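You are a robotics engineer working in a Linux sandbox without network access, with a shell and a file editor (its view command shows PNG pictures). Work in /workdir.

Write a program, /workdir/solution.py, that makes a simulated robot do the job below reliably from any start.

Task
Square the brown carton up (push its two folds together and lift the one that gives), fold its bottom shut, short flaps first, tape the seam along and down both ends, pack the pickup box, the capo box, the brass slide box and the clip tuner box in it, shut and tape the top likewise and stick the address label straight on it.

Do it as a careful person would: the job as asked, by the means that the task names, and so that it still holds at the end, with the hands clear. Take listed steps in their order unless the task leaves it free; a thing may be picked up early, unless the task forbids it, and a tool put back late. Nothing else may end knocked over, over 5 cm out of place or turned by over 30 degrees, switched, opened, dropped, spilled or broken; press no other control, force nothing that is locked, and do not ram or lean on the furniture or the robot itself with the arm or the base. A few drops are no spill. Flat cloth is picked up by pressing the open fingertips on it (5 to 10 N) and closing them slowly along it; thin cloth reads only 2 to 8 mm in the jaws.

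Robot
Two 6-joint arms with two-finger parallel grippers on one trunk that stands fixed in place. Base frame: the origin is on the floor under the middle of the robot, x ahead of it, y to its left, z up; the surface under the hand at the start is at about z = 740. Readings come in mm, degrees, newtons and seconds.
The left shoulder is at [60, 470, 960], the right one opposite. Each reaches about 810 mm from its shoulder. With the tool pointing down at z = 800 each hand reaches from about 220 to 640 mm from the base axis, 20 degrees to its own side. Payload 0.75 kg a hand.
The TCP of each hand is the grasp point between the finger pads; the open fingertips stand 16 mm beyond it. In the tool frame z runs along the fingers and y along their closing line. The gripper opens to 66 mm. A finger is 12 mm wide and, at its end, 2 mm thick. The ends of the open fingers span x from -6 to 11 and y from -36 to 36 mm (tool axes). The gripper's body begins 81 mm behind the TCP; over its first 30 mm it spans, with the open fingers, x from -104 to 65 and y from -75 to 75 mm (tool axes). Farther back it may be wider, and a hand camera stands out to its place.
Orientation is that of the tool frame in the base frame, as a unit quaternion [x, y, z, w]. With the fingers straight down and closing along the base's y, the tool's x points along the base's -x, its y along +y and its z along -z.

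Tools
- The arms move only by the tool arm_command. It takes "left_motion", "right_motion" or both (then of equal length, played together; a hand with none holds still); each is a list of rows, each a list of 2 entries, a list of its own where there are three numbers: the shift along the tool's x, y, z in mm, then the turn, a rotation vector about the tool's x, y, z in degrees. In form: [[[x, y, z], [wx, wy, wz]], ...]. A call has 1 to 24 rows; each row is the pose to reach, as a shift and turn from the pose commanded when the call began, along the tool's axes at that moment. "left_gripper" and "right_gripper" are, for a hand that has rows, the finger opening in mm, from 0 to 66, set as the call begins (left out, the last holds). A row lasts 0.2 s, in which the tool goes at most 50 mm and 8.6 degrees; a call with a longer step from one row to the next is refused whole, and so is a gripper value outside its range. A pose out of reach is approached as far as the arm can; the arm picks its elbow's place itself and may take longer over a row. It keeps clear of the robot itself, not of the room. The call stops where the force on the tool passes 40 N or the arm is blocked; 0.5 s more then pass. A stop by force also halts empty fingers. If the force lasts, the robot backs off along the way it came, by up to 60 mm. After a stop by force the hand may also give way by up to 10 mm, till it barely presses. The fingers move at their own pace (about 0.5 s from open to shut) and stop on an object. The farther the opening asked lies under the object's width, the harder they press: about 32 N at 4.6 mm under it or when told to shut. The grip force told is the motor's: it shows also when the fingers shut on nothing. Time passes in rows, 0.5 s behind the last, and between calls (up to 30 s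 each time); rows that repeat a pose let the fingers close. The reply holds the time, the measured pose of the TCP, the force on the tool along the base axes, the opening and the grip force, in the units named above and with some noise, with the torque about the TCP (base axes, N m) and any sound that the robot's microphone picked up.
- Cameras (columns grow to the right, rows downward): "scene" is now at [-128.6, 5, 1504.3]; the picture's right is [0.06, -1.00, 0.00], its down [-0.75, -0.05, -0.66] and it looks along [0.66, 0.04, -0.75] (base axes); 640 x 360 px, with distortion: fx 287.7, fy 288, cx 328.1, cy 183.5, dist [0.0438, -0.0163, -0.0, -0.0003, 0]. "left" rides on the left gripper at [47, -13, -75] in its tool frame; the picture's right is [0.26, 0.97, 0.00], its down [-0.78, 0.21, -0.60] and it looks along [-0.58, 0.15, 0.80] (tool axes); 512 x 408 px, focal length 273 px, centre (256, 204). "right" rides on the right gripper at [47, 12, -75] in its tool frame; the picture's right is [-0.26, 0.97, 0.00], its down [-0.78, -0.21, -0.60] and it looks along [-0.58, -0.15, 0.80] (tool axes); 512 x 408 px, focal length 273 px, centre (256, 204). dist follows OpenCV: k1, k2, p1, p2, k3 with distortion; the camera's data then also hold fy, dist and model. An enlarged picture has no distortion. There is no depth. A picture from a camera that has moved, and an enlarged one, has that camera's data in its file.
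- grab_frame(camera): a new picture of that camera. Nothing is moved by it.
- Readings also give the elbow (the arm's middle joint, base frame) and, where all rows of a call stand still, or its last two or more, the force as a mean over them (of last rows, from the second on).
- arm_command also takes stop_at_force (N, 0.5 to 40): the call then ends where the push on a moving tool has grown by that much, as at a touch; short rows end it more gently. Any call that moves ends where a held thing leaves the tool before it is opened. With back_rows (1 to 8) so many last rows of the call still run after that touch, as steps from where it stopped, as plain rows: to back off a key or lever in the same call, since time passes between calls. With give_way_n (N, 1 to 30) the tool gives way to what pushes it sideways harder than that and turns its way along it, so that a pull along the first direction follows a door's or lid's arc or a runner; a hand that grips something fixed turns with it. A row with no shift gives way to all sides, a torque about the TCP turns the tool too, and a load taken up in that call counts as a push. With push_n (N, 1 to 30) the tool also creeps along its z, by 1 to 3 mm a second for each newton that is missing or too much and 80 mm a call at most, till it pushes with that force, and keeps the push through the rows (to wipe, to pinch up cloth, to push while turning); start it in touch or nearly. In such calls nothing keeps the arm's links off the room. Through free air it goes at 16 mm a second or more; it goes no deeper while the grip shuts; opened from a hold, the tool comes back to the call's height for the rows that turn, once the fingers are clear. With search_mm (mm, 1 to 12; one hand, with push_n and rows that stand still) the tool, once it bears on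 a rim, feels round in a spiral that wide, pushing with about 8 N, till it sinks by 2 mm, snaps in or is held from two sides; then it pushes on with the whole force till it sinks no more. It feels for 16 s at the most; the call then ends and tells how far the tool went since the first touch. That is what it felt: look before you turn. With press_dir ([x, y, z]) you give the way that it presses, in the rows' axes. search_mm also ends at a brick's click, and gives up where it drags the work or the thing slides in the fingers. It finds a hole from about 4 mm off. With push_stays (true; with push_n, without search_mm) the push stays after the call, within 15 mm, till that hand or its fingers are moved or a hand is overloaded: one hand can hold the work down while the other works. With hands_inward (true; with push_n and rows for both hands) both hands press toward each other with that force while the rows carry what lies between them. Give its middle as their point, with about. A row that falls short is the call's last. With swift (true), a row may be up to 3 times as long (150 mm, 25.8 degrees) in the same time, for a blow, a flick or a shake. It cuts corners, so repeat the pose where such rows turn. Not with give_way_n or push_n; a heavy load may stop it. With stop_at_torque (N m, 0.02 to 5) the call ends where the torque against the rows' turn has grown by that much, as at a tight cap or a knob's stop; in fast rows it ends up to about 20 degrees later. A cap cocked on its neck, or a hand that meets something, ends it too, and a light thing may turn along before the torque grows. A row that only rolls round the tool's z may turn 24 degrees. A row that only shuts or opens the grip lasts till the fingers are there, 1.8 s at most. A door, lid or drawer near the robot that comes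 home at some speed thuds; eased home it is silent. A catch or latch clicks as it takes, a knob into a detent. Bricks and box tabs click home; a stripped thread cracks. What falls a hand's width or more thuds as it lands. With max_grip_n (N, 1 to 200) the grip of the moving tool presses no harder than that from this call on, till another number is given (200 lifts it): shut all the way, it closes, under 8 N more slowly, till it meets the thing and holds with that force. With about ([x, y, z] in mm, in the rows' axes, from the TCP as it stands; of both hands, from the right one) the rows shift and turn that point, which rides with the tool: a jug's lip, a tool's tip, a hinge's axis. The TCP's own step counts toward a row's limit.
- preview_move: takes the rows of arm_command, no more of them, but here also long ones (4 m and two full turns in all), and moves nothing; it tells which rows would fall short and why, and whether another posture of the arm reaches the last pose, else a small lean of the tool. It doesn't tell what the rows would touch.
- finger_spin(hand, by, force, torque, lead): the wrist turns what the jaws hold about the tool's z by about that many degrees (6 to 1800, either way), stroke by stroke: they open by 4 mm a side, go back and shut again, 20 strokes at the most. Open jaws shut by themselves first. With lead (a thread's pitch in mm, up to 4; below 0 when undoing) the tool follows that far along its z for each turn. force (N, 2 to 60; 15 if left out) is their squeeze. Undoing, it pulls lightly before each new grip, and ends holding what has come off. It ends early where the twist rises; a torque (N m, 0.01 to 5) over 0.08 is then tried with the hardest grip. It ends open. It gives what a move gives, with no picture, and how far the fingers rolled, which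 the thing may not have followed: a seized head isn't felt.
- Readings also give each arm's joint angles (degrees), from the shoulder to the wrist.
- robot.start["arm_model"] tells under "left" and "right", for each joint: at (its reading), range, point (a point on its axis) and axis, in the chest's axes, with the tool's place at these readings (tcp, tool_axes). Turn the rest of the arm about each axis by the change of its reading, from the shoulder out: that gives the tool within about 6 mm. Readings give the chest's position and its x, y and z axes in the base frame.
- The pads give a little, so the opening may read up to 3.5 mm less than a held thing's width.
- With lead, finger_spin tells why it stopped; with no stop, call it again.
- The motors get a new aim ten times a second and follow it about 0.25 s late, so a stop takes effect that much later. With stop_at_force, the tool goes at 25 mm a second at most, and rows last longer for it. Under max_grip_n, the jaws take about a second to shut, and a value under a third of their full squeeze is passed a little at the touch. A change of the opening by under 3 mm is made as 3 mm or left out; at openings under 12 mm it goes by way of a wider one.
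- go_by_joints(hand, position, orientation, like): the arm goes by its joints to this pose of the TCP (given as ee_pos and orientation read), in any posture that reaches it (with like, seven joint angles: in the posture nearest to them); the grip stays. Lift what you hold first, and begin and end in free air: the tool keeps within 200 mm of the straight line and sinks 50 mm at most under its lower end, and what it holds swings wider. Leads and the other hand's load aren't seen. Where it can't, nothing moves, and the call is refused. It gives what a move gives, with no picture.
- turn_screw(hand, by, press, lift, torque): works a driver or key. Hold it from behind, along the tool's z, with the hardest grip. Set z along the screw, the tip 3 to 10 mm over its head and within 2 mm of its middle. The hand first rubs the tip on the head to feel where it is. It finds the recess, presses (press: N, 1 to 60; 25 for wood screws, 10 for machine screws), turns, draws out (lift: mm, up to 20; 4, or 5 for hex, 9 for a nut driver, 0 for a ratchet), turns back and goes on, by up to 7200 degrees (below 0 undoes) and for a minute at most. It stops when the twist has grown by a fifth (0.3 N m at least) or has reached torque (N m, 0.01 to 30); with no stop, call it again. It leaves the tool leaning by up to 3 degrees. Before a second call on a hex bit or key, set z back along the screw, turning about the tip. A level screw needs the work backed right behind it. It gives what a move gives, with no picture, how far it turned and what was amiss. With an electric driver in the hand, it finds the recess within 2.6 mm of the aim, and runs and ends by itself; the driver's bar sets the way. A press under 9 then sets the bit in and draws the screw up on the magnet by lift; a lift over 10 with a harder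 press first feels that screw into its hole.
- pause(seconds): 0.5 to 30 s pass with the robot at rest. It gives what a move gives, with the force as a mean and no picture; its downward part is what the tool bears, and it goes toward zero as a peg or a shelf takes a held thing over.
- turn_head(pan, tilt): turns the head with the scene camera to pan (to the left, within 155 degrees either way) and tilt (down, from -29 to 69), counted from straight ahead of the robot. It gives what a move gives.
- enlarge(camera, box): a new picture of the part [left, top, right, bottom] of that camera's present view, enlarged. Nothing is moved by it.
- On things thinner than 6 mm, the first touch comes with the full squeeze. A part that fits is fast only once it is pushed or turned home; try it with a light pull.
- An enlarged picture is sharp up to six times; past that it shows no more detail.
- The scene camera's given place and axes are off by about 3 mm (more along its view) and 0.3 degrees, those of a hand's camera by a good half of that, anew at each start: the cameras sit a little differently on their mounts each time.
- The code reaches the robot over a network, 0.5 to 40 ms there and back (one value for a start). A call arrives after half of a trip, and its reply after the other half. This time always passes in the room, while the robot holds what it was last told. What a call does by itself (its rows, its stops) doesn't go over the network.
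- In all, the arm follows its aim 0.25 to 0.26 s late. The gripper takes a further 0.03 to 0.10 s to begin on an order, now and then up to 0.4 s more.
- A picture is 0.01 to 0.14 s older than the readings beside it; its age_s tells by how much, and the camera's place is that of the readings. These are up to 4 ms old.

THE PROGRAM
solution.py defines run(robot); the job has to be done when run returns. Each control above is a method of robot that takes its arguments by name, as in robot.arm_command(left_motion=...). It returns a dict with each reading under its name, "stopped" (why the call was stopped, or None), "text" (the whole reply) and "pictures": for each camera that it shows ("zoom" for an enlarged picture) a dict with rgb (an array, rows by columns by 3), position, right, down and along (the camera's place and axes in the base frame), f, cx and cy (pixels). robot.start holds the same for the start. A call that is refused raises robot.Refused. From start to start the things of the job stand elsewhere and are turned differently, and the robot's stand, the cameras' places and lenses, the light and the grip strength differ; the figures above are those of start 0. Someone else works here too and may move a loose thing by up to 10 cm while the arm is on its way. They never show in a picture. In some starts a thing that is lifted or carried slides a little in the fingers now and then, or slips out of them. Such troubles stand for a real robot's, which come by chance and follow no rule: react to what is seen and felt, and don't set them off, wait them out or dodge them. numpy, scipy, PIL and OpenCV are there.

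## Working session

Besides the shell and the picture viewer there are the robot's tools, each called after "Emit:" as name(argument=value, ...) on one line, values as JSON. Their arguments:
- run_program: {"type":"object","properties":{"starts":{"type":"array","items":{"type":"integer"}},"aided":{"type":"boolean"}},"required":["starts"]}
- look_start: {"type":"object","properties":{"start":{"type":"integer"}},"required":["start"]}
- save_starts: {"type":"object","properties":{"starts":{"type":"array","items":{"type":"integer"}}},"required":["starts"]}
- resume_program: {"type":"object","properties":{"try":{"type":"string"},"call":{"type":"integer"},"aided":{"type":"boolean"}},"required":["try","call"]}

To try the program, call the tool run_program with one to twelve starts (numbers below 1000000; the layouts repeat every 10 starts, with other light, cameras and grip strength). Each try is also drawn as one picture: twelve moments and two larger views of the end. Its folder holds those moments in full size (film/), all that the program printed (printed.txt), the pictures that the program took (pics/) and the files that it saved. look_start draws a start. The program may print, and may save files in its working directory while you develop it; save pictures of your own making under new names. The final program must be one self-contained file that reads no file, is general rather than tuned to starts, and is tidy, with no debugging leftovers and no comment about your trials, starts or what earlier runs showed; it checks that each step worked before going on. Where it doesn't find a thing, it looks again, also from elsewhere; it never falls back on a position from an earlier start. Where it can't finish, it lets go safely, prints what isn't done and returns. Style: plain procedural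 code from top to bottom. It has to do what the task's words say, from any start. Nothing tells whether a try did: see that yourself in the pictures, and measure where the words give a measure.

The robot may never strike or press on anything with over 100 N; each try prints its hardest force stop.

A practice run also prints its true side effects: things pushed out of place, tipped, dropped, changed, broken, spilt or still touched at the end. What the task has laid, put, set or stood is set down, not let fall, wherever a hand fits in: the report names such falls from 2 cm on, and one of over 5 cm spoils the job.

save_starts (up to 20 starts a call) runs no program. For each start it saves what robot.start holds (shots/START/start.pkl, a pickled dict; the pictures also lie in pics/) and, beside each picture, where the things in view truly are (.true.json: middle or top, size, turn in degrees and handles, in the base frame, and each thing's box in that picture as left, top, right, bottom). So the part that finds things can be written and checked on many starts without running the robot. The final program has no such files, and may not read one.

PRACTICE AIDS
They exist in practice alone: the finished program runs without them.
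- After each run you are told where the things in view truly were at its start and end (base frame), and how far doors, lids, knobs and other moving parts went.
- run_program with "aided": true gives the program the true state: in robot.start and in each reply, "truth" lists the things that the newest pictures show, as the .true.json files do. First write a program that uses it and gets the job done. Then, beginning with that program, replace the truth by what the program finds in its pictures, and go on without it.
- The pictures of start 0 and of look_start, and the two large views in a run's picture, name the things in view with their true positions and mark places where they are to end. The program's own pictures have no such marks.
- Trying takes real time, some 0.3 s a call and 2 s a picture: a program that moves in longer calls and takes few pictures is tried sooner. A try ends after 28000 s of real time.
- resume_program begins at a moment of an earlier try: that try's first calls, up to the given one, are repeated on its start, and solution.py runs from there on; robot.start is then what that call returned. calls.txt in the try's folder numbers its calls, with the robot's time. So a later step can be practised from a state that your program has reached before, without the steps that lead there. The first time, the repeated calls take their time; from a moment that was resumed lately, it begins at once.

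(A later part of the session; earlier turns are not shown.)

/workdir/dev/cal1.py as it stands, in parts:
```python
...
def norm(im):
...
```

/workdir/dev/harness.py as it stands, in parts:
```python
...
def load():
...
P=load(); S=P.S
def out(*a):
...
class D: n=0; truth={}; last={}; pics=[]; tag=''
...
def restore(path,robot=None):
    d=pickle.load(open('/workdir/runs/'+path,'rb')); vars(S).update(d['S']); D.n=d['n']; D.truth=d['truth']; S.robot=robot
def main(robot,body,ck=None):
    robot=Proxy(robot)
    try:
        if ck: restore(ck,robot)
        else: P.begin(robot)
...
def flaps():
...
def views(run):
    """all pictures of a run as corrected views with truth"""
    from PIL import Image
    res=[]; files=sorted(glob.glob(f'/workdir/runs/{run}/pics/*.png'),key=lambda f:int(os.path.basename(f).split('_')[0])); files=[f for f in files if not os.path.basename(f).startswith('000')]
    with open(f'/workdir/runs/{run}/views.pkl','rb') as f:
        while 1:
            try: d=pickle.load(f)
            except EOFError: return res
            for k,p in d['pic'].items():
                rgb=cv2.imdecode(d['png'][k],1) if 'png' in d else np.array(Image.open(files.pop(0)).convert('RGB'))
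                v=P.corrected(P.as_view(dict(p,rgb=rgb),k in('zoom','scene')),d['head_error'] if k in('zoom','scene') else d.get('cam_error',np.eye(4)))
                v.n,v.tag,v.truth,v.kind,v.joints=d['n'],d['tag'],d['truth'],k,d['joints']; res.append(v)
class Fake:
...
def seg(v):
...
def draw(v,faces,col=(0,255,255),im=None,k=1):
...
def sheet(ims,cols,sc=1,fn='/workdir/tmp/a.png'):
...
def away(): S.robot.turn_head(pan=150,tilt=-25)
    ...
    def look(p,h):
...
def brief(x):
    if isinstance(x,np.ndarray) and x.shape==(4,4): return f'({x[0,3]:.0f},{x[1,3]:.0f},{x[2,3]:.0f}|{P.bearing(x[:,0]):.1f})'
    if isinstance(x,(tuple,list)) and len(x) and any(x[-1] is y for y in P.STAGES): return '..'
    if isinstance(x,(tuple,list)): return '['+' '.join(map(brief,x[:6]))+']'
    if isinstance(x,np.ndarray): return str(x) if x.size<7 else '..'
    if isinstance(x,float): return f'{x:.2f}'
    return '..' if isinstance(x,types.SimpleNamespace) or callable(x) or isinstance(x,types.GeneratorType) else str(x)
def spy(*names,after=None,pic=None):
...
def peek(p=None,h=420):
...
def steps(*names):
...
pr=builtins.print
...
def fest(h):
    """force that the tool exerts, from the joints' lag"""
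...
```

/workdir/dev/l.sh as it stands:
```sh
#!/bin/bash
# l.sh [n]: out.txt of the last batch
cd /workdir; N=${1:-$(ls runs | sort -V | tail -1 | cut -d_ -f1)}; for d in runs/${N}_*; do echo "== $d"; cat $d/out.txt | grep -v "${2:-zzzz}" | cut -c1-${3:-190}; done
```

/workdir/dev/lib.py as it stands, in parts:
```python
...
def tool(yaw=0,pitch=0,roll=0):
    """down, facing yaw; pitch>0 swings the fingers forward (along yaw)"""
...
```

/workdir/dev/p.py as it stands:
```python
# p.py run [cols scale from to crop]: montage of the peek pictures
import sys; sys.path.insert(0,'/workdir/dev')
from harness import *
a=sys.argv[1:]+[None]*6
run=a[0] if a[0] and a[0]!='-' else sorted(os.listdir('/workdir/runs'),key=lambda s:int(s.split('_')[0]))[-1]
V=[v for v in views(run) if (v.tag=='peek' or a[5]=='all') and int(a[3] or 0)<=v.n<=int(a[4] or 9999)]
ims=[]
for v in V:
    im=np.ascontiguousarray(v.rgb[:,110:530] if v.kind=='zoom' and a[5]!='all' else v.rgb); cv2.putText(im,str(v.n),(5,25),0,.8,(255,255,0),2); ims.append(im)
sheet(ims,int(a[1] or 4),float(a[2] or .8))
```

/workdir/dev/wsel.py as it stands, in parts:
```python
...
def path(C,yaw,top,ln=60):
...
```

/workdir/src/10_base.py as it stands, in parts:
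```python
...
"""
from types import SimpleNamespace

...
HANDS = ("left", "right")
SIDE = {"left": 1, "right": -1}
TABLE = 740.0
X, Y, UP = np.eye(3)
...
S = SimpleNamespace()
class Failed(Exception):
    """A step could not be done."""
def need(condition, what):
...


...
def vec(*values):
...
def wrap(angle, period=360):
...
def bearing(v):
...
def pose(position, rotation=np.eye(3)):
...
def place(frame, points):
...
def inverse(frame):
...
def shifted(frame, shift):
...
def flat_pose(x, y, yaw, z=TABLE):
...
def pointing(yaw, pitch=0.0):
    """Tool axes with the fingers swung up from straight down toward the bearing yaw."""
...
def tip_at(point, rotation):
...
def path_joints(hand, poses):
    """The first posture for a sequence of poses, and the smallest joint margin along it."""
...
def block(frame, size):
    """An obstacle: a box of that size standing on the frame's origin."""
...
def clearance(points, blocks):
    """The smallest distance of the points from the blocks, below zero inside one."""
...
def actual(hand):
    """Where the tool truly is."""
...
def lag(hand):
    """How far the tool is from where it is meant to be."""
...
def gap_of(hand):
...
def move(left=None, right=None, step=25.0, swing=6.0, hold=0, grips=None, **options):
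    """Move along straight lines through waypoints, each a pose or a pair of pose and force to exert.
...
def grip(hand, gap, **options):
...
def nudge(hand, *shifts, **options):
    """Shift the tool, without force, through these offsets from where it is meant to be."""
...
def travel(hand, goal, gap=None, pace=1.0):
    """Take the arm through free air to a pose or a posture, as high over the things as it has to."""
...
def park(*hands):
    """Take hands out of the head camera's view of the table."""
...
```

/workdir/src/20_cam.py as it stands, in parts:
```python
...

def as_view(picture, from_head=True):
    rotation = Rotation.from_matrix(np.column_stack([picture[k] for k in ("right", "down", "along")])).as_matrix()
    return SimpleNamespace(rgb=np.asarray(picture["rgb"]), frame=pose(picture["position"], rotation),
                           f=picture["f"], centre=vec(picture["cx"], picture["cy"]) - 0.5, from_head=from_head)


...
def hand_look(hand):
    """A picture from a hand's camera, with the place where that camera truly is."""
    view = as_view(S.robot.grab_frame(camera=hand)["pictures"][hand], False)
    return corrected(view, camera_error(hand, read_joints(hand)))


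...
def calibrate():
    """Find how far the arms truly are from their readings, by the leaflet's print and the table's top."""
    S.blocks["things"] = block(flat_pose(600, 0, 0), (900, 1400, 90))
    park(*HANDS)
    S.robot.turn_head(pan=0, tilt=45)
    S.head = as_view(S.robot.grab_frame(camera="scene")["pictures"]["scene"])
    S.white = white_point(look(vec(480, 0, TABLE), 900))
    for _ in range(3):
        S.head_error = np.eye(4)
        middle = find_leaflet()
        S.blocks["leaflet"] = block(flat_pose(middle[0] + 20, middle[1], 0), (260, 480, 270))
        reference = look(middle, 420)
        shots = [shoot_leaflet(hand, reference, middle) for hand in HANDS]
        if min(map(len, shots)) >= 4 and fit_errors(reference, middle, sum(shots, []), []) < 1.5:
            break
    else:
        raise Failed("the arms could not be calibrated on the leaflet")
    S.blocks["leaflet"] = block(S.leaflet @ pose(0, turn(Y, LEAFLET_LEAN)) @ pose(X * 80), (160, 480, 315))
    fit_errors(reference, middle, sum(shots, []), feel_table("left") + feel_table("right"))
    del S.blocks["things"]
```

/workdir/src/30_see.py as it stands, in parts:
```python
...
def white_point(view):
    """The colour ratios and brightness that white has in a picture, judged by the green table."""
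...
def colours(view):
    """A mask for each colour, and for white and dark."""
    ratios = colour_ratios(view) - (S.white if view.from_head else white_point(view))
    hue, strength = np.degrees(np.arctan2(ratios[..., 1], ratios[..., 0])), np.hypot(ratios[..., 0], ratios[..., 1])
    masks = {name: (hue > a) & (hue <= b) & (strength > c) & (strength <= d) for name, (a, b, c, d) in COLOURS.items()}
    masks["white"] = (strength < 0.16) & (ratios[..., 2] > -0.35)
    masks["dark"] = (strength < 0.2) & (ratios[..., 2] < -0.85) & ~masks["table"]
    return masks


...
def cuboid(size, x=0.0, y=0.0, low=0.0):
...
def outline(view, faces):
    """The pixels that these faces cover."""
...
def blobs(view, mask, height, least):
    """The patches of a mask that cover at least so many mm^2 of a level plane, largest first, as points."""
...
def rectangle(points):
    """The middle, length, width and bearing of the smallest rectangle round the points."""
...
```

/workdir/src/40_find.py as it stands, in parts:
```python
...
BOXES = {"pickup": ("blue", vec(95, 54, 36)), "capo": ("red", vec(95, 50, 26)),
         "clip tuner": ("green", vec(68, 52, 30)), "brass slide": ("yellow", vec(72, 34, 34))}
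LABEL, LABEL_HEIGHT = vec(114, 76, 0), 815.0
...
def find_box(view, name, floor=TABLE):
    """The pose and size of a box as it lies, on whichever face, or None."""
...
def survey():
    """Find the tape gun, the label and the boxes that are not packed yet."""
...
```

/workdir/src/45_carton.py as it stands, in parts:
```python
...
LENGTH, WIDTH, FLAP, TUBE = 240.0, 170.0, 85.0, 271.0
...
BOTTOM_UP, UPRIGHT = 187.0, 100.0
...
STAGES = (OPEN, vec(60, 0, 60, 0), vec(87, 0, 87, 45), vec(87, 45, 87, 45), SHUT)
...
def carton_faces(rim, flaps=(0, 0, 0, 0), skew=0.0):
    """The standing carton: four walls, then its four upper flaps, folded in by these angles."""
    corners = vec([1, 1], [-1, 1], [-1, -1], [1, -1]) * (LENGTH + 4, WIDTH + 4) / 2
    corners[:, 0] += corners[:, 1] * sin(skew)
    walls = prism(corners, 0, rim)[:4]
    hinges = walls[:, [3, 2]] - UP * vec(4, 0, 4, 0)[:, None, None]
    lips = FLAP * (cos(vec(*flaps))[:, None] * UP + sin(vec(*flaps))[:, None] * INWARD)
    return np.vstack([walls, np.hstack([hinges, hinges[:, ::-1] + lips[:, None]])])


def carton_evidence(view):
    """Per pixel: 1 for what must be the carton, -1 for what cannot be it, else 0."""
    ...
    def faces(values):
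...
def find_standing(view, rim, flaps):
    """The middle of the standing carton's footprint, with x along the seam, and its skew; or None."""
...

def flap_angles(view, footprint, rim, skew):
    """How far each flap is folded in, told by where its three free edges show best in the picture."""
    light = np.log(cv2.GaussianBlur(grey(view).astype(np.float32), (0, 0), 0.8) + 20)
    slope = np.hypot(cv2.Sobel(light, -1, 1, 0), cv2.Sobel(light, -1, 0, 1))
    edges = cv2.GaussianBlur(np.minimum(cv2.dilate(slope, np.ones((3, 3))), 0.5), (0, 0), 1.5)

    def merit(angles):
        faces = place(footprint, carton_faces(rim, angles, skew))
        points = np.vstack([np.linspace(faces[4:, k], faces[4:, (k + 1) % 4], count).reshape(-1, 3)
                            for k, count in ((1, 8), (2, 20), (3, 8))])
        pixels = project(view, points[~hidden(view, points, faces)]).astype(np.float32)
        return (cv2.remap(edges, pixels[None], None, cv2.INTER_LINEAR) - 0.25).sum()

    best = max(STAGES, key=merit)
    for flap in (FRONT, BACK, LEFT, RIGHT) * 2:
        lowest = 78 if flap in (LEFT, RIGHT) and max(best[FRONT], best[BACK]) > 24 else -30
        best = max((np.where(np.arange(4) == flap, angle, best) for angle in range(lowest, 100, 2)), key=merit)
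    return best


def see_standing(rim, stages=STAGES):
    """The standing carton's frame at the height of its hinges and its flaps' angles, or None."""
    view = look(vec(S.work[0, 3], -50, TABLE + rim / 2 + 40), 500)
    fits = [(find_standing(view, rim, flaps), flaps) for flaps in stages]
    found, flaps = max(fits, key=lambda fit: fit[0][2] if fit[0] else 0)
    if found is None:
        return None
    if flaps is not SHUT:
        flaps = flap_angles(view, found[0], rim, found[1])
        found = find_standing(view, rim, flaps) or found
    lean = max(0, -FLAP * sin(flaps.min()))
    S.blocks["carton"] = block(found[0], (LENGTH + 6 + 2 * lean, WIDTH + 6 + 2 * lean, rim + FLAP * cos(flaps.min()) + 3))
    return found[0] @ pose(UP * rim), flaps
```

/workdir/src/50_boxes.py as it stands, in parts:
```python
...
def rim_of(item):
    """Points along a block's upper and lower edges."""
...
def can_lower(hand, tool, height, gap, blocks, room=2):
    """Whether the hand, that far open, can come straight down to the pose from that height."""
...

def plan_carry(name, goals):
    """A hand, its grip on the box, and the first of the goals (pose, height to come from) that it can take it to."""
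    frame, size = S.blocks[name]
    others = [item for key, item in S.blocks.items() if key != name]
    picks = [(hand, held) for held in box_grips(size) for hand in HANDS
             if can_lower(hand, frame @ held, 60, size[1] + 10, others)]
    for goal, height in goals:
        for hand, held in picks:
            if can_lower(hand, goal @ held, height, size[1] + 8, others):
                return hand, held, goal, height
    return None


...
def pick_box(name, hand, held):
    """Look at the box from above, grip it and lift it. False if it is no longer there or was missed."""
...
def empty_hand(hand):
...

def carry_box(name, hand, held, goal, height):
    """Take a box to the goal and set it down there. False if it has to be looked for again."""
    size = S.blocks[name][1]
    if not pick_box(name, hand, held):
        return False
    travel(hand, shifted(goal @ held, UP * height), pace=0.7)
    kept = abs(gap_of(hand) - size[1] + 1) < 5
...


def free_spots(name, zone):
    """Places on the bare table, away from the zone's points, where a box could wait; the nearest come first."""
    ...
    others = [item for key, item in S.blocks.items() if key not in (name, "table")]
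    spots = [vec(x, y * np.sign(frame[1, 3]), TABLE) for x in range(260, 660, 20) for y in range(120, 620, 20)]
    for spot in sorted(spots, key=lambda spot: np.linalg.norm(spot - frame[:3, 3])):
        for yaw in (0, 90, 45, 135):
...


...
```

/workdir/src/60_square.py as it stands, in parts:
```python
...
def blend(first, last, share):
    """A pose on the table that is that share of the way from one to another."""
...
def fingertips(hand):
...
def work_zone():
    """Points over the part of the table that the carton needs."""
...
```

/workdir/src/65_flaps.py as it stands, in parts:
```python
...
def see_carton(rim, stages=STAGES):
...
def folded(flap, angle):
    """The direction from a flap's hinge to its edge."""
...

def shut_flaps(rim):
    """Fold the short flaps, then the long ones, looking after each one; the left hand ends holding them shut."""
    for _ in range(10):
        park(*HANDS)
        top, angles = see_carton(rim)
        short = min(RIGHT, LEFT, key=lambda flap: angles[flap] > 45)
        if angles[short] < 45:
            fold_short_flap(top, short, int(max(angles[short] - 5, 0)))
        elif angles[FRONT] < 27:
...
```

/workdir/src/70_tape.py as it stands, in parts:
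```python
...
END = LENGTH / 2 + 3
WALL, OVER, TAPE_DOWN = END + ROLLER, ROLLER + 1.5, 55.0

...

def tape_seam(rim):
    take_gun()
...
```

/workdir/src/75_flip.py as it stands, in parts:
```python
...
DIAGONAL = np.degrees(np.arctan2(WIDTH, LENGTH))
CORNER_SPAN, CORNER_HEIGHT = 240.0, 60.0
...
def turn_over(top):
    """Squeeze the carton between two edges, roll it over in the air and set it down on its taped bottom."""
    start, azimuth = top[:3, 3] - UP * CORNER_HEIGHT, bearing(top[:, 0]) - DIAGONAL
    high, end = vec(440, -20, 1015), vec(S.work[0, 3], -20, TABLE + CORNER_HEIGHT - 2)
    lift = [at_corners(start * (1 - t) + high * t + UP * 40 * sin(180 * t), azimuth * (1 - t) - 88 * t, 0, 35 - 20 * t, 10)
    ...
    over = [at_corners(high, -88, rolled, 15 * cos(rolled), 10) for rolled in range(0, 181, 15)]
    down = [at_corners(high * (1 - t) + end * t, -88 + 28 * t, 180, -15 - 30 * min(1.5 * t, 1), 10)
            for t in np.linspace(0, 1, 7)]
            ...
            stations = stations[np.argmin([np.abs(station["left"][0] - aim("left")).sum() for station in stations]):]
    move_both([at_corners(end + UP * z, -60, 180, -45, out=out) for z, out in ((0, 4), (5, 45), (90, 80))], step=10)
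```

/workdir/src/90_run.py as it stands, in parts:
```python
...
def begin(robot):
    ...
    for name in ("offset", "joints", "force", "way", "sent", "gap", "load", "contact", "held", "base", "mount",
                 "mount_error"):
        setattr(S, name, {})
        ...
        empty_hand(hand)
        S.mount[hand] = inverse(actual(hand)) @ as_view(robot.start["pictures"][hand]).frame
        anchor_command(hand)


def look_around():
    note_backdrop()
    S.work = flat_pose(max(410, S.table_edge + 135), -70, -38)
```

```bash
cd /workdir && python3 - <<'E'
f='/workdir/src/75_flip.py'; s=open(f).read()
s=s.replace("high, end = vec(440, -20, 1015), vec(S.work[0, 3], -20, TABLE + CORNER_HEIGHT - 2)","high, end = vec(440, -20, 1015), vec(S.work[0, 3] - 5, 0, TABLE + CORNER_HEIGHT - 2)")
s=s.replace("-88 + 28 * t","-88 + 26 * t").replace("end + UP * z, -60, 180","end + UP * z, -62, 180").replace("(90, 80))","(60, 80))")
s+='''    S.blocks["carton"] = block(flat_pose(*end[:2], -62 - DIAGONAL), (LENGTH + 6, WIDTH + 6, UPRIGHT + FLAP + 3))


def flip_carton():
    for _ in range(4):
        park(*HANDS)
        if stands_upright():
            return
        turn_over(see_carton(BOTTOM_UP, [SHUT])[0])
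    raise Failed("the carton could not be turned over")


def stands_upright():
    """Whether the carton stands on its bottom with its flaps up, rather than on its flaps."""
    view = look(vec(S.work[0, 3], -30, TABLE + 100), 500)
    fits = [find_standing(view, rim, flaps) for rim, flaps in ((UPRIGHT, OPEN), (BOTTOM_UP, SHUT))]
    need(any(fits), "the carton is no longer standing where it can be seen")
    return tape_cover(view, max(filter(None, fits), key=lambda fit: fit[2])[0] @ pose(UP * BOTTOM_UP))[0] < 0.3


# ---------------------------------------------------------------- packing

FLOOR = TABLE + 7


def packing_spots(name, footprint):
    """Places for a box along the carton's middle, on its floor or on a packed box; the lowest come first."""
    size = S.blocks[name][1]
    packed = [S.blocks[key] for key in BOXES if key not in S.unpacked]
    spots = []
    for along in (-54, 54) if size[0] > 80 else (-45, 45, -54, 54, -25, 25, 0):
        frame = footprint @ pose(X * along)
        under = [item for item in packed if clearance(rim_of(item), [block(frame, size + (4, 4, 200))]) < 0]
        level, bearer = max([(item[0][2, 3] + item[1][2], item) for item in under], key=lambda entry: entry[0],
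                            default=(FLOOR, None))
        goal = shifted(frame, UP * (level - TABLE))
        steady = bearer is None or clearance([goal[:3, 3] - UP * 10], [bearer]) < -8
        if steady and level + size[2] < TABLE + UPRIGHT - 8:
            spots.append((goal, int(TABLE + UPRIGHT + FLAP + 18 - level)))
    return sorted(spots, key=lambda spot: -spot[1])


def walls_of(footprint):
    """The open carton's four walls with their upright flaps, as obstacles."""
    half = vec(LENGTH, WIDTH, 0) / 2 + 9
    return [block(footprint @ pose(-inward * half), np.where(inward == 0, (300, 300, UPRIGHT + FLAP), 20))
            for inward in INWARD]


def seen_inside(name, hand, footprint, level):
    """Look down into the carton: the box's place in it, or None."""
    travel(hand, pose(place(footprint, (-35 * SIDE[hand], 0, 235)), pointing(bearing(footprint[:, 0]) + 90 - 90 * SIDE[hand], 15)), 66)
    view = hand_look(hand)
    opening = outline(view, place(footprint, cuboid(vec(LENGTH, WIDTH, 0), low=UPRIGHT + FLAP)))
    for points in blobs(view, colours(view)[BOXES[name][0]] & (opening > 0), level + 30, 600)[:1]:
        return find_box(view, name, level) or block(flat_pose(*points.mean(0), 0, level), BOXES[name][1])
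    return None


def pack_boxes():
    for _ in range(14):
        if not S.unpacked:
            break
        survey()
        name, footprint = S.unpacked[0], see_carton(UPRIGHT, [OPEN])[0] @ pose(-UP * UPRIGHT)
        plan = plan_carry(name, packing_spots(name, footprint), walls_of(footprint))
        if plan is None:
            plan = plan_carry(name, free_spots(name, work_zone(), handy=True))
            need(plan is not None, f"the {name} box is out of reach")
        carry_box(name, *plan)
        inside = seen_inside(name, plan[0], footprint, max(plan[2][2, 3], FLOOR))
        if inside is not None:
            S.blocks[name] = inside
            S.unpacked.remove(name)
    need(not S.unpacked, "the boxes could not all be packed")
    for name in BOXES:
        del S.blocks[name]
'''
open(f,'w').write(s)

f='/workdir/src/70_tape.py'; s=open(f).read()
s=s.replace("ROLLER + 1.5, 55.0","ROLLER + 1.5, 60.0")
s=s.replace('''def tape_seam(rim):''','''def tape_cover(view, top):
    """The shares of the seam, and of the near wall's upper part, that are under tape."""
    tape = colours(view)["orange"].astype(np.float32)
    seam, wall = cuboid(vec(LENGTH - 10, 12, 0)), cuboid(vec(0, 12, 32), -END, 0, -37)
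    return [cv2.mean(tape, outline(view, place(top, faces)))[0] for faces in (seam, wall)]


def tape_seam(rim):''')
open(f,'w').write(s)

f='/workdir/src/40_find.py'; s=open(f).read()
s=s.replace('''"clip tuner": ("green", vec(68, 52, 30)), "brass slide": ("yellow", vec(72, 34, 34))}''','''"brass slide": ("yellow", vec(72, 34, 34)), "clip tuner": ("green", vec(68, 52, 30))}''')
open(f,'w').write(s)

f='/workdir/src/50_boxes.py'; s=open(f).read()
s=s.replace('''def plan_carry(name, goals):''','''def plan_carry(name, goals, walls=None):''').replace("if can_lower(hand, goal @ held, height, size[1] + 8, others):","if can_lower(hand, goal @ held, height, size[1] + 8, walls or others):")
a=s.index('def carry_box'); b=s.index('def free_spots')
s=s[:a]+'''def lower_box(hand, tool, height):
    """Lower the hand till the box in it stands. Returns how high over the pose that was."""
    for z in [*range(height - 40, 15, -40), 10, 4, -1, -5]:
        if move(**{hand: shifted(tool, UP * z)}, step=12) or lag(hand)[2] > 4:
            break
    return actual(hand)[2, 3] - tool[2, 3]


def carry_box(name, hand, held, goal, height):
    """Take a box to the goal and set it down there, or back where it was if something is in the way."""
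    home, size = S.blocks[name]
    if not pick_box(name, hand, held):
        return
    for frame, above in ((goal, height), (home, 60)):
        travel(hand, shifted(frame @ held, UP * above), pace=0.7)
        if abs(gap_of(hand) - size[1] + 1) > 5:
            break
        if lower_box(hand, frame @ held, above) < 18 or frame is home:
            grip(hand, min(size[1] + 10, 66))
            S.blocks[name] = block(frame, size)
            empty_hand(hand)
        move(**{hand: shifted(frame @ held, UP * above)}, step=15)
        if name in S.blocks:
            break
    empty_hand(hand)


'''+s[b:]
s=s.replace("def free_spots(name, zone):","def free_spots(name, zone, handy=False):").replace("key=lambda spot: np.linalg.norm(spot - frame[:3, 3])):","key=lambda spot: np.linalg.norm(spot - wish)):").replace("    spots = [vec(x, y * np.sign","    wish = vec(400, 280 * np.sign(frame[1, 3]), TABLE) if handy else frame[:3, 3]\n    spots = [vec(x, y * np.sign")
open(f,'w').write(s)

f='/workdir/src/65_flaps.py'; s=open(f).read()
s=s.replace('''def shut_flaps(rim):''','''def shift_carton(top, angles):
    """Pinch an upright flap and draw the carton over the table, as far toward the work place as the arm can."""
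    start, rim, ways = flat_pose(*top[:2, 3], bearing(top[:, 0])), top[2, 3] - TABLE, []
    for flap in [flap for flap in (FRONT, BACK, LEFT, RIGHT) if abs(angles[flap]) < 15]:
        edge = UP * (rim - 2) - INWARD[flap] * (LENGTH, WIDTH, 0) / 2 + (FLAP - 26) * folded(flap, angles[flap])
        for share, hand, end, pitch in product((1, 0.6, 0.3), HANDS, (90, -90), (0, 20, 40)):
            held = tip_at(edge, pointing(bearing(INWARD[flap]) + end, pitch))
            way = [blend(start, S.work, t) @ held for t in np.linspace(0, share, 6)]
            way = [shifted(way[0], UP * 55), *way, shifted(way[-1], UP * 55)]
            ways.append((share + min(path_joints(hand, way)[1], 12) / 12, hand, way))
    _, hand, way = max(ways, key=lambda entry: entry[0])
    travel(hand, way[0], 44)
    if not move(**{hand: way[1]}, step=10):
        grip(hand, 0)
        move(**{hand: [shifted(tool, UP * 2) for tool in way[1:-1]]}, step=10, swing=3, hold=1)
        grip(hand, 44)
    nudge(hand, UP * 55)


def off_work_place(top):
    return np.linalg.norm(top[:2, 3] - S.work[:2, 3]) > 22 or abs(wrap(bearing(top[:, 0]) - bearing(S.work[:, 0]))) > 6


def shut_flaps(rim):''')
s=s.replace('''        if angles[short] < 45:
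''','''        if off_work_place(top) and np.abs(angles).min() < 15:
            shift_carton(top, angles)
        elif angles[short] < 45:
''').replace("for _ in range(10):\n        park(*HANDS)\n        top, angles","for _ in range(14):\n        park(*HANDS)\n        top, angles")
open(f,'w').write(s)
f='/workdir/src/10_base.py'; s=open(f).read()
s=s.replace("from types import SimpleNamespace","from itertools import product\nfrom types import SimpleNamespace")
open(f,'w').write(s)
E
cat > solution.py <<'E'
import sys; sys.path.insert(0,'/workdir/dev')
from harness import *
from prog import *
def body():
    S.unpacked=list(BOXES)
    spy('see_standing',after=flaps); spy('tape_cover','turn_over','plan_carry','pick_box','lower_box','seen_inside','shift_carton')
    mb=P.move_both
    def m(*a,**k):
        r=mb(*a,**k); out('   span',np.linalg.norm(fingertips('left')-fingertips('right')).round(1),lag('left'),lag('right'),fest('left'),fest('right')); peek((430,-20,900),560); return r
    P.move_both=m
    try: steps('flip_carton','pack_boxes')
    finally: away()
def run(robot): main(robot,body,'090_start100/ck_taped.pkl')
E
```

```text
(no output)
```

Emit:
resume_program(try="090_start100", call=258, aided=true)

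```text
start 100: the program ran to its end; ended at 1344 s after 374 calls; force stops 0; side effects: none; picture: runs/091_start100/film.png
truly, at the start (base frame, mm): brown carton middle [452.0, 88.0, 742.0], turned -81.0 degrees; pickup box middle [623.0, 274.0, 758.0], turned -42.0 degrees; brown carton inside top [408.0, 81.0, 828.0], turned -81.0 degrees; capo box middle [549.0, -303.0, 753.0], turned 36.0 degrees; brass slide box middle [365.0, 306.0, 757.0], turned -17.0 degrees; clip tuner box middle [388.0, -270.0, 755.0], turned 7.0 degrees; address label middle [459.0, 448.0, 815.0], turned -105.0 degrees; brown carton back bottom flap middle [385.0, -94.0, 752.0], turned to 0.0 degrees (shut 90.0, open 0.0); label feeder middle [484.0, 441.0, 777.0], turned -105.0 degrees; brown carton back wall middle [477.0, -80.0, 752.0], turned to 178.0 degrees (shut 90.0, open 0.0); brown carton front bottom flap middle [359.0, 74.0, 742.0], turned to 0.0 degrees (shut 90.0, open 0.0); brown carton left bottom flap middle [358.0, 109.0, 749.0], turned to 0.0 degrees (shut 90.0, open 0.0); brown carton left wall middle [447.0, 123.0, 749.0], turned to 2.0 degrees (shut 90.0, open 0.0); brown carton back top flap middle [570.0, -66.0, 752.0], turned to 0.0 degrees (shut 90.0, open 0.0); brown carton left top flap middle [536.0, 136.0, 749.0], turned to 0.0 degrees (shut 90.0, open 0.0); brown carton front top flap middle [545.0, 102.0, 742.0], turned to 0.0 degrees (shut 90.0, open 0.0)
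truly, at the end (base frame, mm): brown carton middle [526.0, 9.0, 792.0], turned -98.0 degrees; pickup box middle [447.0, 75.0, 765.0], turned 82.0 degrees; brass slide box middle [355.0, 382.0, 757.0], turned -180.0 degrees; clip tuner box middle [388.0, -270.0, 755.0], turned 7.0 degrees; address label middle [459.0, 448.0, 815.0], turned -105.0 degrees; label feeder middle [484.0, 441.0, 777.0], turned -105.0 degrees; red tape gun middle [517.0, -443.0, 769.0], turned 5.0 degrees
truly, parts that move: brown carton back bottom flap turns from 90 (shut) to 0 (open) degrees: 0 at the start, 0 to 90.3 on the way, 90 at the end; brown carton back wall turns from 90 (shut) to 0 (open) degrees: 178 at the start, 90.3 to 178 on the way, 90.5 at the end; brown carton front bottom flap turns from 90 (shut) to 0 (open) degrees: 0 at the start, 0 to 90.3 on the way, 90 at the end; brown carton left bottom flap turns from 90 (shut) to 0 (open) degrees: 0 at the start, 0 to 90 on the way, 89.8 at the end; brown carton left wall turns from 90 (shut) to 0 (open) degrees: 2 at the start, 2 to 89.7 on the way, 89.5 at the end; brown carton back top flap turns from 90 (shut) to 0 (open) degrees: 0 at the start, 0 to 0.9 on the way, 0.9 at the end; brown carton left top flap turns from 90 (shut) to 0 (open) degrees: 0 at the start, -7.1 to 2.8 on the way, -1.4 at the end; brown carton front top flap turns from 90 (shut) to 0 (open) degrees: 0 at the start, -0.1 to 0.4 on the way, 0.4 at the end
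```

```bash
cd /workdir && dev/l.sh | sed 's/T .*|/T/' | tr '\n' '~' | sed 's/~   T/ T/g' | tr '~' '\n'; python3 dev/p.py - 5 .7
```

```text
== runs/091_start100
[261] tape_cover .. (426,-65,927|-39.0) -> [1.00 1.00]
[262] see_standing 187.00 .. -> .. T [371.0, -131.0, 876.0] -39.0 90
[267] see_standing 187.00 .. -> .. T [371.0, -131.0, 876.0] -39.0 90
   span 244.0 [-0.7  1.9  1.1] [-0.2 -1.1  0.5] [ 15.  -29.2 -12.2] [-3.7 13.2  1.1] T [368.0, -131.0, 876.0] -39.0 90
   span 241.7 [0.1 0.6 0.1] [ 1.5  0.1 -1.1] [  3.8 -10.5   0.9] [-2.7 11.6  2.1] T [370.0, -72.0, 1024.0] -52.0 90
   span 243.9 [ 2.   2.2 -0.7] [-0.5 -0.5 -2. ] [ 1.  -8.4 -0.6] [ 0.9  7.7 -0.4] T [510.0, -68.0, 1005.0] -125.0 90
   span 252.2 [5.1 5.1 4.7] [ 3.7 -7.6  4.4] [ 10.3 -20.8 -16.2] [ -3.3  17.  -10. ] T [517.0, -16.0, 792.0] -101.0 90
   span 400.3 [ 0.4  0.2 -1.3] [ 0.1  0.3 -0.5] [-10.8  12.5   9.4] [ 0.4 -1.4  3.3] T [517.0, -16.0, 792.0] -101.0 90
[280] turn_over (426,-65,927|-39.2) -> None
[284] tape_cover .. (433,-2,927|-101.0) -> [0.00 0.00]
CKPT flip_carton 284 t=653.3
[289] see_standing 100.00 .. -> [(434,-2,840|-100.8) [ 2. -2.  0.  2.]] T [517.0, -16.0, 792.0] -101.0 90
[289] plan_carry pickup [[(444,51,747|-100.8) 196] [(424,-55,747|-100.8) 196]] [[(409,-129,740|-100.8) [ 20. 300. 185.]] [(526,-19,740|-100.8) [300.  20. 185.]] [(458,125,740|-100.8) [ 20. 3
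[290] plan_carry pickup .. -> [left (13,0,29|180.0) (400,280,740|0.0) 60]
[298] pick_box pickup left (13,0,29|180.0) -> True
[305] lower_box left (413,280,769|180.0) 60 -> -2.95
[309] seen_inside pickup left (434,-2,740|-100.8) 747.00 -> None
[314] see_standing 100.00 .. -> [(434,-1,840|-100.6) [ 0. -2.  0.  2.]] T [517.0, -16.0, 792.0] -101.0 90
[314] plan_carry pickup [[(444,52,747|-100.6) 196] [(424,-54,747|-100.6) 196]] [[(410,-127,740|-100.6) [ 20. 300. 185.]] [(526,-18,740|-100.6) [300.  20. 185.]] [(457,126,740|-100.6) [ 20. 3
[323] pick_box pickup left (-27,0,29|-0.0) -> True
[330] lower_box left (449,79,776|-100.6) 196 -> 46.27
[339] lower_box left (374,282,769|-0.2) 60 -> -1.29
[343] seen_inside pickup left (434,-1,740|-100.6) 747.00 -> None
[348] see_standing 100.00 .. -> [(433,-2,840|-100.5) [ 2. -2.  0.  2.]] T [517.0, -16.0, 792.0] -101.0 90
[348] plan_carry pickup [[(443,51,747|-100.5) 196] [(423,-55,747|-100.5) 196]] [[(410,-129,740|-100.5) [ 20. 300. 185.]] [(526,-19,740|-100.5) [300.  20. 185.]] [(457,125,740|-100.5) [ 20. 3
[357] pick_box pickup left (-27,0,29|-0.0) -> True
[364] lower_box left (448,77,776|-100.5) 196 -> 46.16
[373] lower_box left (374,284,769|-0.4) 60 -> -0.49
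[377] seen_inside pickup left (433,-2,740|-100.5) 747.00 -> None
[382] see_standing 100.00 .. -> [(433,-2,840|-100.5) [ 2. -2.  0.  2.]] T [517.0, -16.0, 792.0] -101.0 90
[382] plan_carry pickup [[(443,51,747|-100.5) 196] [(424,-55,747|-100.5) 196]] [[(410,-129,740|-100.5) [ 20. 300. 185.]] [(526,-19,740|-100.5) [300.  20. 185.]] [(457,125,740|-100.5) [ 20. 3
[391] pick_box pickup left (-27,0,29|-0.0) -> True
[399] lower_box left (448,77,776|-100.5) 196 -> 34.46
[408] lower_box left (375,286,769|-0.9) 60 -> -1.09
[412] seen_inside pickup left (433,-2,740|-100.5) 747.00 -> None
[417] see_standing 100.00 .. -> [(436,3,840|-99.6) [ 0. -2.  0.  2.]] T [519.0, -12.0, 792.0] -100.0 90
[417] plan_carry pickup [[(444,56,747|-99.6) 196] [(427,-50,747|-99.6) 196]] [[(414,-124,740|-99.6) [ 20. 300. 185.]] [(528,-13,740|-99.6) [300.  20. 185.]] [(457,130,740|-99.6) [ 20. 300. 1
[426] pick_box pickup left (-27,0,29|-0.0) -> True
[434] lower_box left (449,82,776|-99.6) 196 -> 34.00
[443] lower_box left (376,288,769|-1.6) 60 -> -1.00
[447] seen_inside pickup left (436,3,740|-99.6) 747.00 -> None
[452] see_standing 100.00 .. -> [(437,9,840|-99.0) [ 0. -2.  0.  2.]] T [521.0, -6.0, 792.0] -100.0 90
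[452] plan_carry pickup [[(445,63,747|-99.0) 196] [(428,-44,747|-99.0) 196]] [[(416,-118,740|-99.0) [ 20. 300. 185.]] [(529,-5,740|-99.0) [300.  20. 185.]] [(457,137,740|-99.0) [ 20. 300. 18
[461] pick_box pickup left (-27,0,29|-0.0) -> True
[469] lower_box left (449,89,776|-99.0) 196 -> 33.98
[478] lower_box left (376,290,769|-2.8) 60 -> -1.43
[482] seen_inside pickup left (437,9,740|-99.0) 747.00 -> None
[487] see_standing 100.00 .. -> [(442,18,840|-97.2) [0. 0. 0. 2.]] T [526.0, 5.0, 792.0] -98.0 90
[487] plan_carry pickup [[(449,71,747|-97.2) 196] [(435,-36,747|-97.2) 196]] [[(426,-110,740|-97.2) [ 20. 300. 185.]] [(535,6,740|-97.2) [300.  20. 185.]] [(458,146,740|-97.2) [ 20. 300. 185
[496] pick_box pickup left (-27,0,29|-0.0) -> True
[503] lower_box left (452,98,776|-97.2) 196 -> 46.45
[512] lower_box left (375,292,769|-4.0) 60 -> -2.41
[516] seen_inside pickup left (442,18,740|-97.2) 747.00 -> None
[521] see_standing 100.00 .. -> [(442,15,840|-97.4) [84. 90. 84.  2.]] T [526.0, 5.0, 792.0] -98.0 90
[521] plan_carry pickup [[(449,69,747|-97.4) 196] [(435,-38,747|-97.4) 196]] [[(425,-113,740|-97.4) [ 20. 300. 185.]] [(535,3,740|-97.4) [300.  20. 185.]] [(459,143,740|-97.4) [ 20. 300. 185
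[530] pick_box pickup left (-27,0,29|-0.0) -> True
[537] lower_box left (452,95,776|-97.4) 196 -> 46.44
[546] lower_box left (374,294,769|-5.0) 60 -> -2.45
[550] seen_inside pickup left (442,15,740|-97.4) 747.00 -> None
[555] see_standing 100.00 .. -> [(442,15,840|-97.1) [86. 88. 84.  2.]] T [526.0, 5.0, 792.0] -98.0 90
[555] plan_carry pickup [[(449,68,747|-97.1) 196] [(435,-39,747|-97.1) 196]] [[(426,-113,740|-97.1) [ 20. 300. 185.]] [(535,3,740|-97.1) [300.  20. 185.]] [(458,143,740|-97.1) [ 20. 300. 185
[564] pick_box pickup left (-27,0,29|-0.0) -> True
[572] lower_box left (452,95,776|-97.1) 196 -> 34.35
[581] lower_box left (374,297,769|-6.7) 60 -> -2.38
[585] seen_inside pickup left (442,15,740|-97.1) 747.00 -> None
[590] see_standing 100.00 .. -> [(442,22,840|-97.3) [ 0. -2.  0.  2.]] T [526.0, 9.0, 792.0] -98.0 90
[590] plan_carry pickup [[(448,76,747|-97.3) 196] [(435,-31,747|-97.3) 196]] [[(425,-106,740|-97.3) [ 20. 300. 185.]] [(535,10,740|-97.3) [300.  20. 185.]] [(458,150,740|-97.3) [ 20. 300. 18
[598] pick_box pickup left (13,0,29|180.0) -> True
[608] lower_box left (447,63,776|82.7) 196 -> -2.10
[612] seen_inside pickup left (442,22,740|-97.3) 747.00 -> None
Failed('the pickup box was not found') ['pack_boxes:survey()', 'survey:S.blocks[name] = locate(name + " box", lambda view: find_box', 'locate:need(found is not None, f"the {name} was not fou
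```

View /workdir/tmp/a.png

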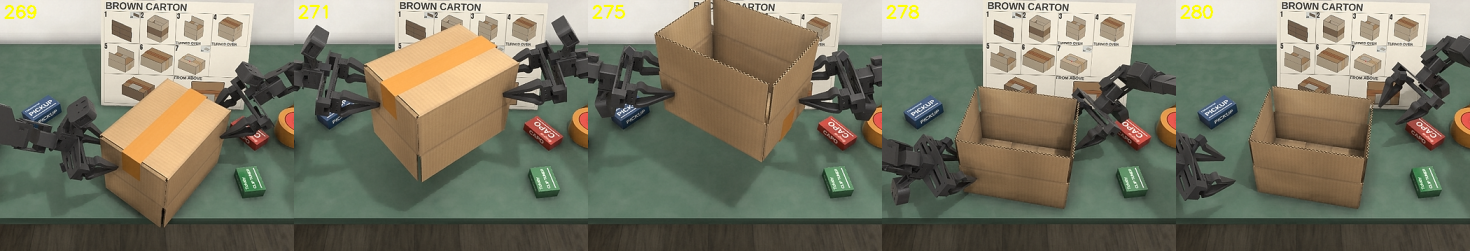

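```bash
cd /workdir && cat > tmp/t10.py <<'E'
import sys; sys.path.insert(0,'/workdir/dev')
from harness import *
from prog import *
restore('091_start100/ck_flip_carton.pkl')
V=[v for v in views('091_start100') if v.kind=='left' and 590<v.n<=612]
fp=flat_pose(442,22,-97.3)
v=V[-1]; pr(v.n, white_point(v), white_point(V[0]), S.white)
sheet([V[0].rgb,draw(v,place(fp,cuboid(vec(LENGTH,WIDTH,185)))),seg(v)],3,.9)
E
python3 tmp/t10.py
```

```text
612 [ 0.1 -0.   5.7] [ 0.  -0.   5.7] [ 0.  -0.   5.6]
```

View /workdir/tmp/a.png

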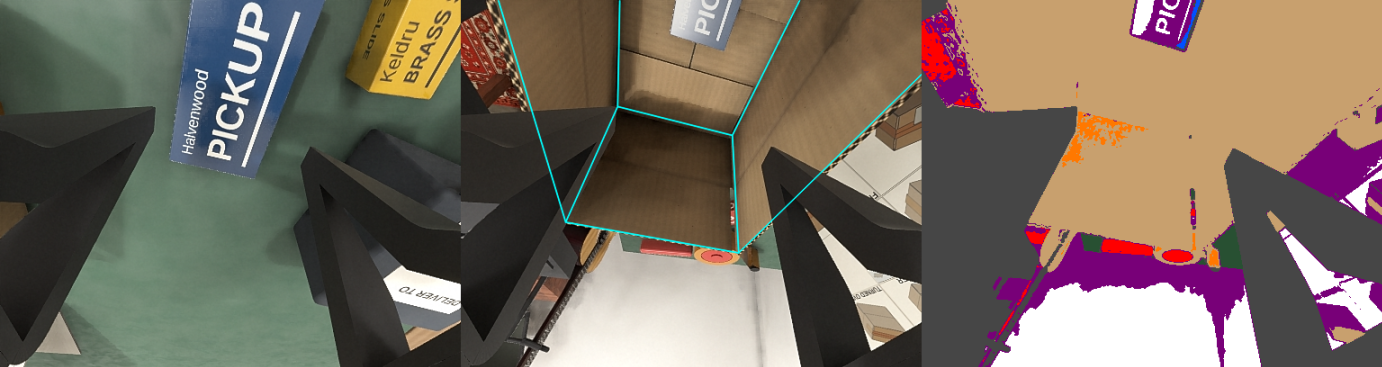

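```bash
cd /workdir && python3 - <<'E'
import re
def sub(f,*pairs):
    f='/workdir/'+f; s=open(f).read()
    for a,b in pairs:
        assert a in s,(f,a); s=s.replace(a,b)
    open(f,'w').write(s)
open('/workdir/dev/ed.py','w').write('''def sub(f,*pairs):
    f='/workdir/'+f; s=open(f).read()
    for a,b in pairs:
        assert a in s,(f,a); s=s.replace(a,b)
    open(f,'w').write(s)
def cut(f,a,b,new):
    """replace from the first a up to (not including) the next b"""
    f='/workdir/'+f; s=open(f).read(); i=s.index(a); j=s.index(b,i) if b else len(s); open(f,'w').write(s[:i]+new+s[j:])
''')
import sys; sys.path.insert(0,'/workdir/dev')
from ed import *
sub('src/20_cam.py',("def as_view(picture, from_head=True):",'def as_view(picture, camera="scene"):'),("from_head=from_head)","camera=camera)"),('["pictures"][hand], False)','["pictures"][hand], hand)'),
 ("    S.white = white_point(look(vec(480, 0, TABLE), 900))\n",'    S.white["scene"] = white_point(look(vec(480, 0, TABLE), 900))\n'))
sub('src/30_see.py',("(S.white if view.from_head else white_point(view))","S.white[view.camera]"))
sub('src/90_run.py',('"mount_error"):','"mount_error", "white"):'),('''        S.mount[hand] = inverse(actual(hand)) @ as_view(robot.start["pictures"][hand]).frame
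''','''        view = as_view(robot.start["pictures"][hand], hand)
        S.mount[hand], S.white[hand] = inverse(actual(hand)) @ view.frame, white_point(view)
'''),("max(410, S.table_edge + 135), -70, -38","max(405, S.table_edge + 105), -72, -38"))
sub('dev/harness.py',("k in('zoom','scene')),d['head","'scene' if k=='zoom' else k),d['head"),
 ("D.truth=d['truth']; S.robot=robot","D.truth=d['truth']; S.robot=robot\n    if hasattr(S,'white') and not isinstance(S.white,dict):\n        n=int(path.split('/')[0].split('start')[1]); st=pickle.load(open(f'/workdir/shots/{n}/start.pkl','rb')) if os.path.exists(f'/workdir/shots/{n}') else None\n        S.white={'scene':S.white,**{h:P.white_point(P.as_view(st['pictures'][h])) if st else S.white for h in P.HANDS}}\n        for v in (S.head,getattr(S,'backdrop',S.head)): v.camera='scene'"),
 ("    if isinstance(x,(tuple,list)): return '['","    if isinstance(x,list) and len(x) and isinstance(x[0],tuple): return f'<{len(x)}>'\n    if isinstance(x,(tuple,list)): return '['"))
sub('src/75_flip.py',("half = vec(LENGTH, WIDTH, 0) / 2 + 9","half = vec(LENGTH, WIDTH, 0) / 2 + 98"),("(300, 300, UPRIGHT + FLAP), 20))","(600, 600, UPRIGHT + FLAP), 200))"))
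cut('src/75_flip.py','def seen_inside','def pack_boxes','''def seen_inside(name, hand, footprint):
    """Look down into the carton: roughly where the box is in it, or None."""
    travel(hand, footprint @ pose((-20 * SIDE[hand], 0, 228), pointing(90 + 90 * SIDE[hand], -30)), 66)
    view = hand_look(hand)
    opening = outline(view, place(footprint, cuboid(vec(LENGTH - 20, WIDTH - 20, 0), low=UPRIGHT + FLAP)))
    for points in blobs(view, colours(view)[BOXES[name][0]] & (opening > 0), TABLE + 55, 400)[:1]:
        middle, _, _, yaw = rectangle(points)
        return block(flat_pose(*middle, yaw, FLOOR), BOXES[name][1])
    return None


''')
sub('src/75_flip.py',('''        inside = seen_inside(name, plan[0], footprint, max(plan[2][2, 3], FLOOR))
        if inside is not None:
            S.blocks[name] = inside
''','''        inside = seen_inside(name, plan[0], footprint)
        if inside is not None:
            S.blocks.setdefault(name, inside)
'''))
cut('src/45_carton.py','def flap_angles','    """How far','def flap_angles(view, footprint, rim, skew, guess):\n')
sub('src/45_carton.py',("    best = max(STAGES, key=merit)\n","    best = guess\n"),('''        flaps = flap_angles(view, found[0], rim, found[1])
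        found = find_standing(view, rim, flaps) or found
''','''        angles = flap_angles(view, found[0], rim, found[1], flaps)
        better = find_standing(view, rim, angles)
        if better is not None and better[2] > found[2] - 0.015:
            found, flaps = better, angles
'''))
E
ls shots; cat > tmp/t11.py <<'E'
import sys; sys.path.insert(0,'/workdir/dev')
from harness import *
from prog import *
for run,ck,rim in (('084_start100','084_start100/ck_shut_flaps187.pkl',187),('091_start100','091_start100/ck_flip_carton.pkl',100)):
    restore(ck)
    for v in views(run):
        if v.n in ((168,182,192) if rim==187 else (289,521,555,590)):
            P.look=lambda *a:v; pr(v.n,brief(see_standing(rim)),[round(f[2],3) if f else 0 for f in (find_standing(v,rim,s) for s in STAGES)])
E
python3 tmp/t11.py
```

```text
0
1
2
3
4
5
6
7
8
9
168 [(432,-65,927|-38.9) [64.  0. 62.  0.]] [np.float64(0.908), np.float64(0.991), np.float64(0.978), 0, 0]
182 [(424,-62,927|-37.7) [88.  0. 88. 44.]] [0, np.float64(0.976), np.float64(0.991), 0, 0]
192 [(423,-63,927|-40.3) [86. 44. 84. 40.]] [0, 0, 0, np.float64(0.994), np.float64(0.984)]
289 [(434,2,840|-100.6) [ 0. -2.  2.  2.]] [np.float64(0.936), np.float64(0.92), np.float64(0.95), 0, 0]
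521 [(441,18,840|-97.2) [ 0. -2.  2.  2.]] [np.float64(0.943), np.float64(0.922), np.float64(0.949), 0, 0]
555 [(441,17,840|-97.4) [ 0. -2.  2.  2.]] [np.float64(0.945), np.float64(0.925), np.float64(0.953), 0, 0]
590 .. [np.float64(0.938), np.float64(0.917), np.float64(0.943), 0, 0]
```

```bash
cd /workdir && cat > tmp/t11.py <<'E'
import sys; sys.path.insert(0,'/workdir/dev')
from harness import *
from prog import *
restore('091_start100/ck_flip_carton.pkl'); ims=[]
for v in views('091_start100'):
    if v.n in (289,590):
        f=find_standing(v,100,OPEN); w=carton_evidence(v); ims+=[draw(v,place(f[0],carton_faces(100,OPEN,f[1])))[:,120:520],np.dstack([(w*127+127).astype(np.uint8)]*3)[:,120:520]]
sheet(ims,4,.9)
E
python3 tmp/t11.py
```

```text
(no output)
```

View /workdir/tmp/a.png

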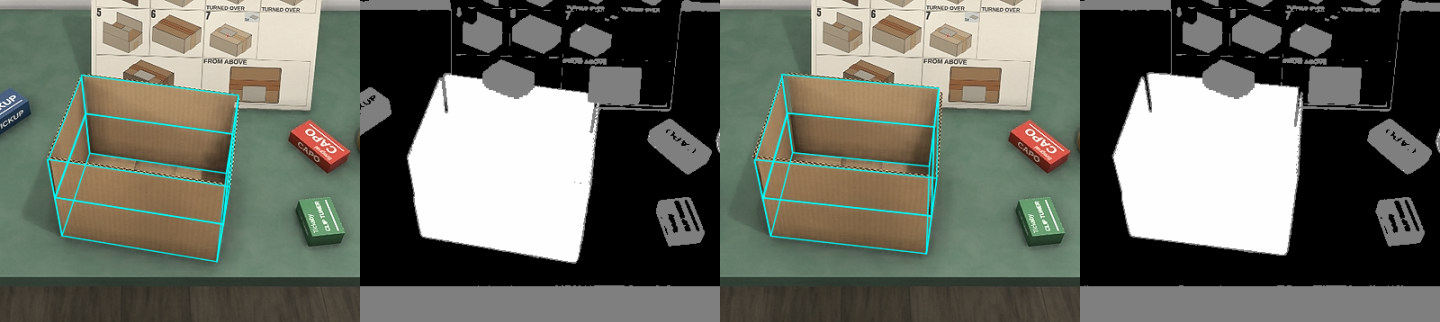

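```bash
cd /workdir && python3 - <<'E'
import sys; sys.path.insert(0,'/workdir/dev')
from ed import *
sub('src/45_carton.py',("four walls, then its four upper flaps, folded in by these angles.","four walls, its four upper flaps, folded in by these angles, and its floor."),
("np.hstack([hinges, hinges[:, ::-1] + lips[:, None]])])","np.hstack([hinges, hinges[:, ::-1] + lips[:, None]]), [walls[:, 0]]])"),("faces[4:, k], faces[4:, (k + 1) % 4]","faces[4:8, k], faces[4:8, (k + 1) % 4]"))
E
cat > solution.py <<'E'
import sys; sys.path.insert(0,'/workdir/dev')
from harness import *
from prog import *
def boxes(): out('    ',*[f"{k[:4]}{v['centre']}" for k,v in D.last.items() if k.endswith('box')])
def body():
    S.work=flat_pose(405,-72,-38)
    spy('see_standing',after=flaps); spy('plan_carry','lower_box','shift_carton','hold_shut'); spy('seen_inside',after=boxes)
    try: steps('pack_boxes',('shut_flaps',100),('tape_seam',100)); peek(h=330)
    finally: away()
def run(robot): main(robot,body,'091_start100/ck_flip_carton.pkl')
E
cat > dev/s.sh <<'E'
#!/bin/bash
/workdir/dev/l.sh "$1" "${2:-zzzz}" ${3:-170} | sed 's/T .*|/T/; s/\.00//g' | tr '\n' '~' | sed 's/~   T/ T/g' | tr '~' '\n'
E
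chmod +x dev/s.sh
```

```text
(no output)
```

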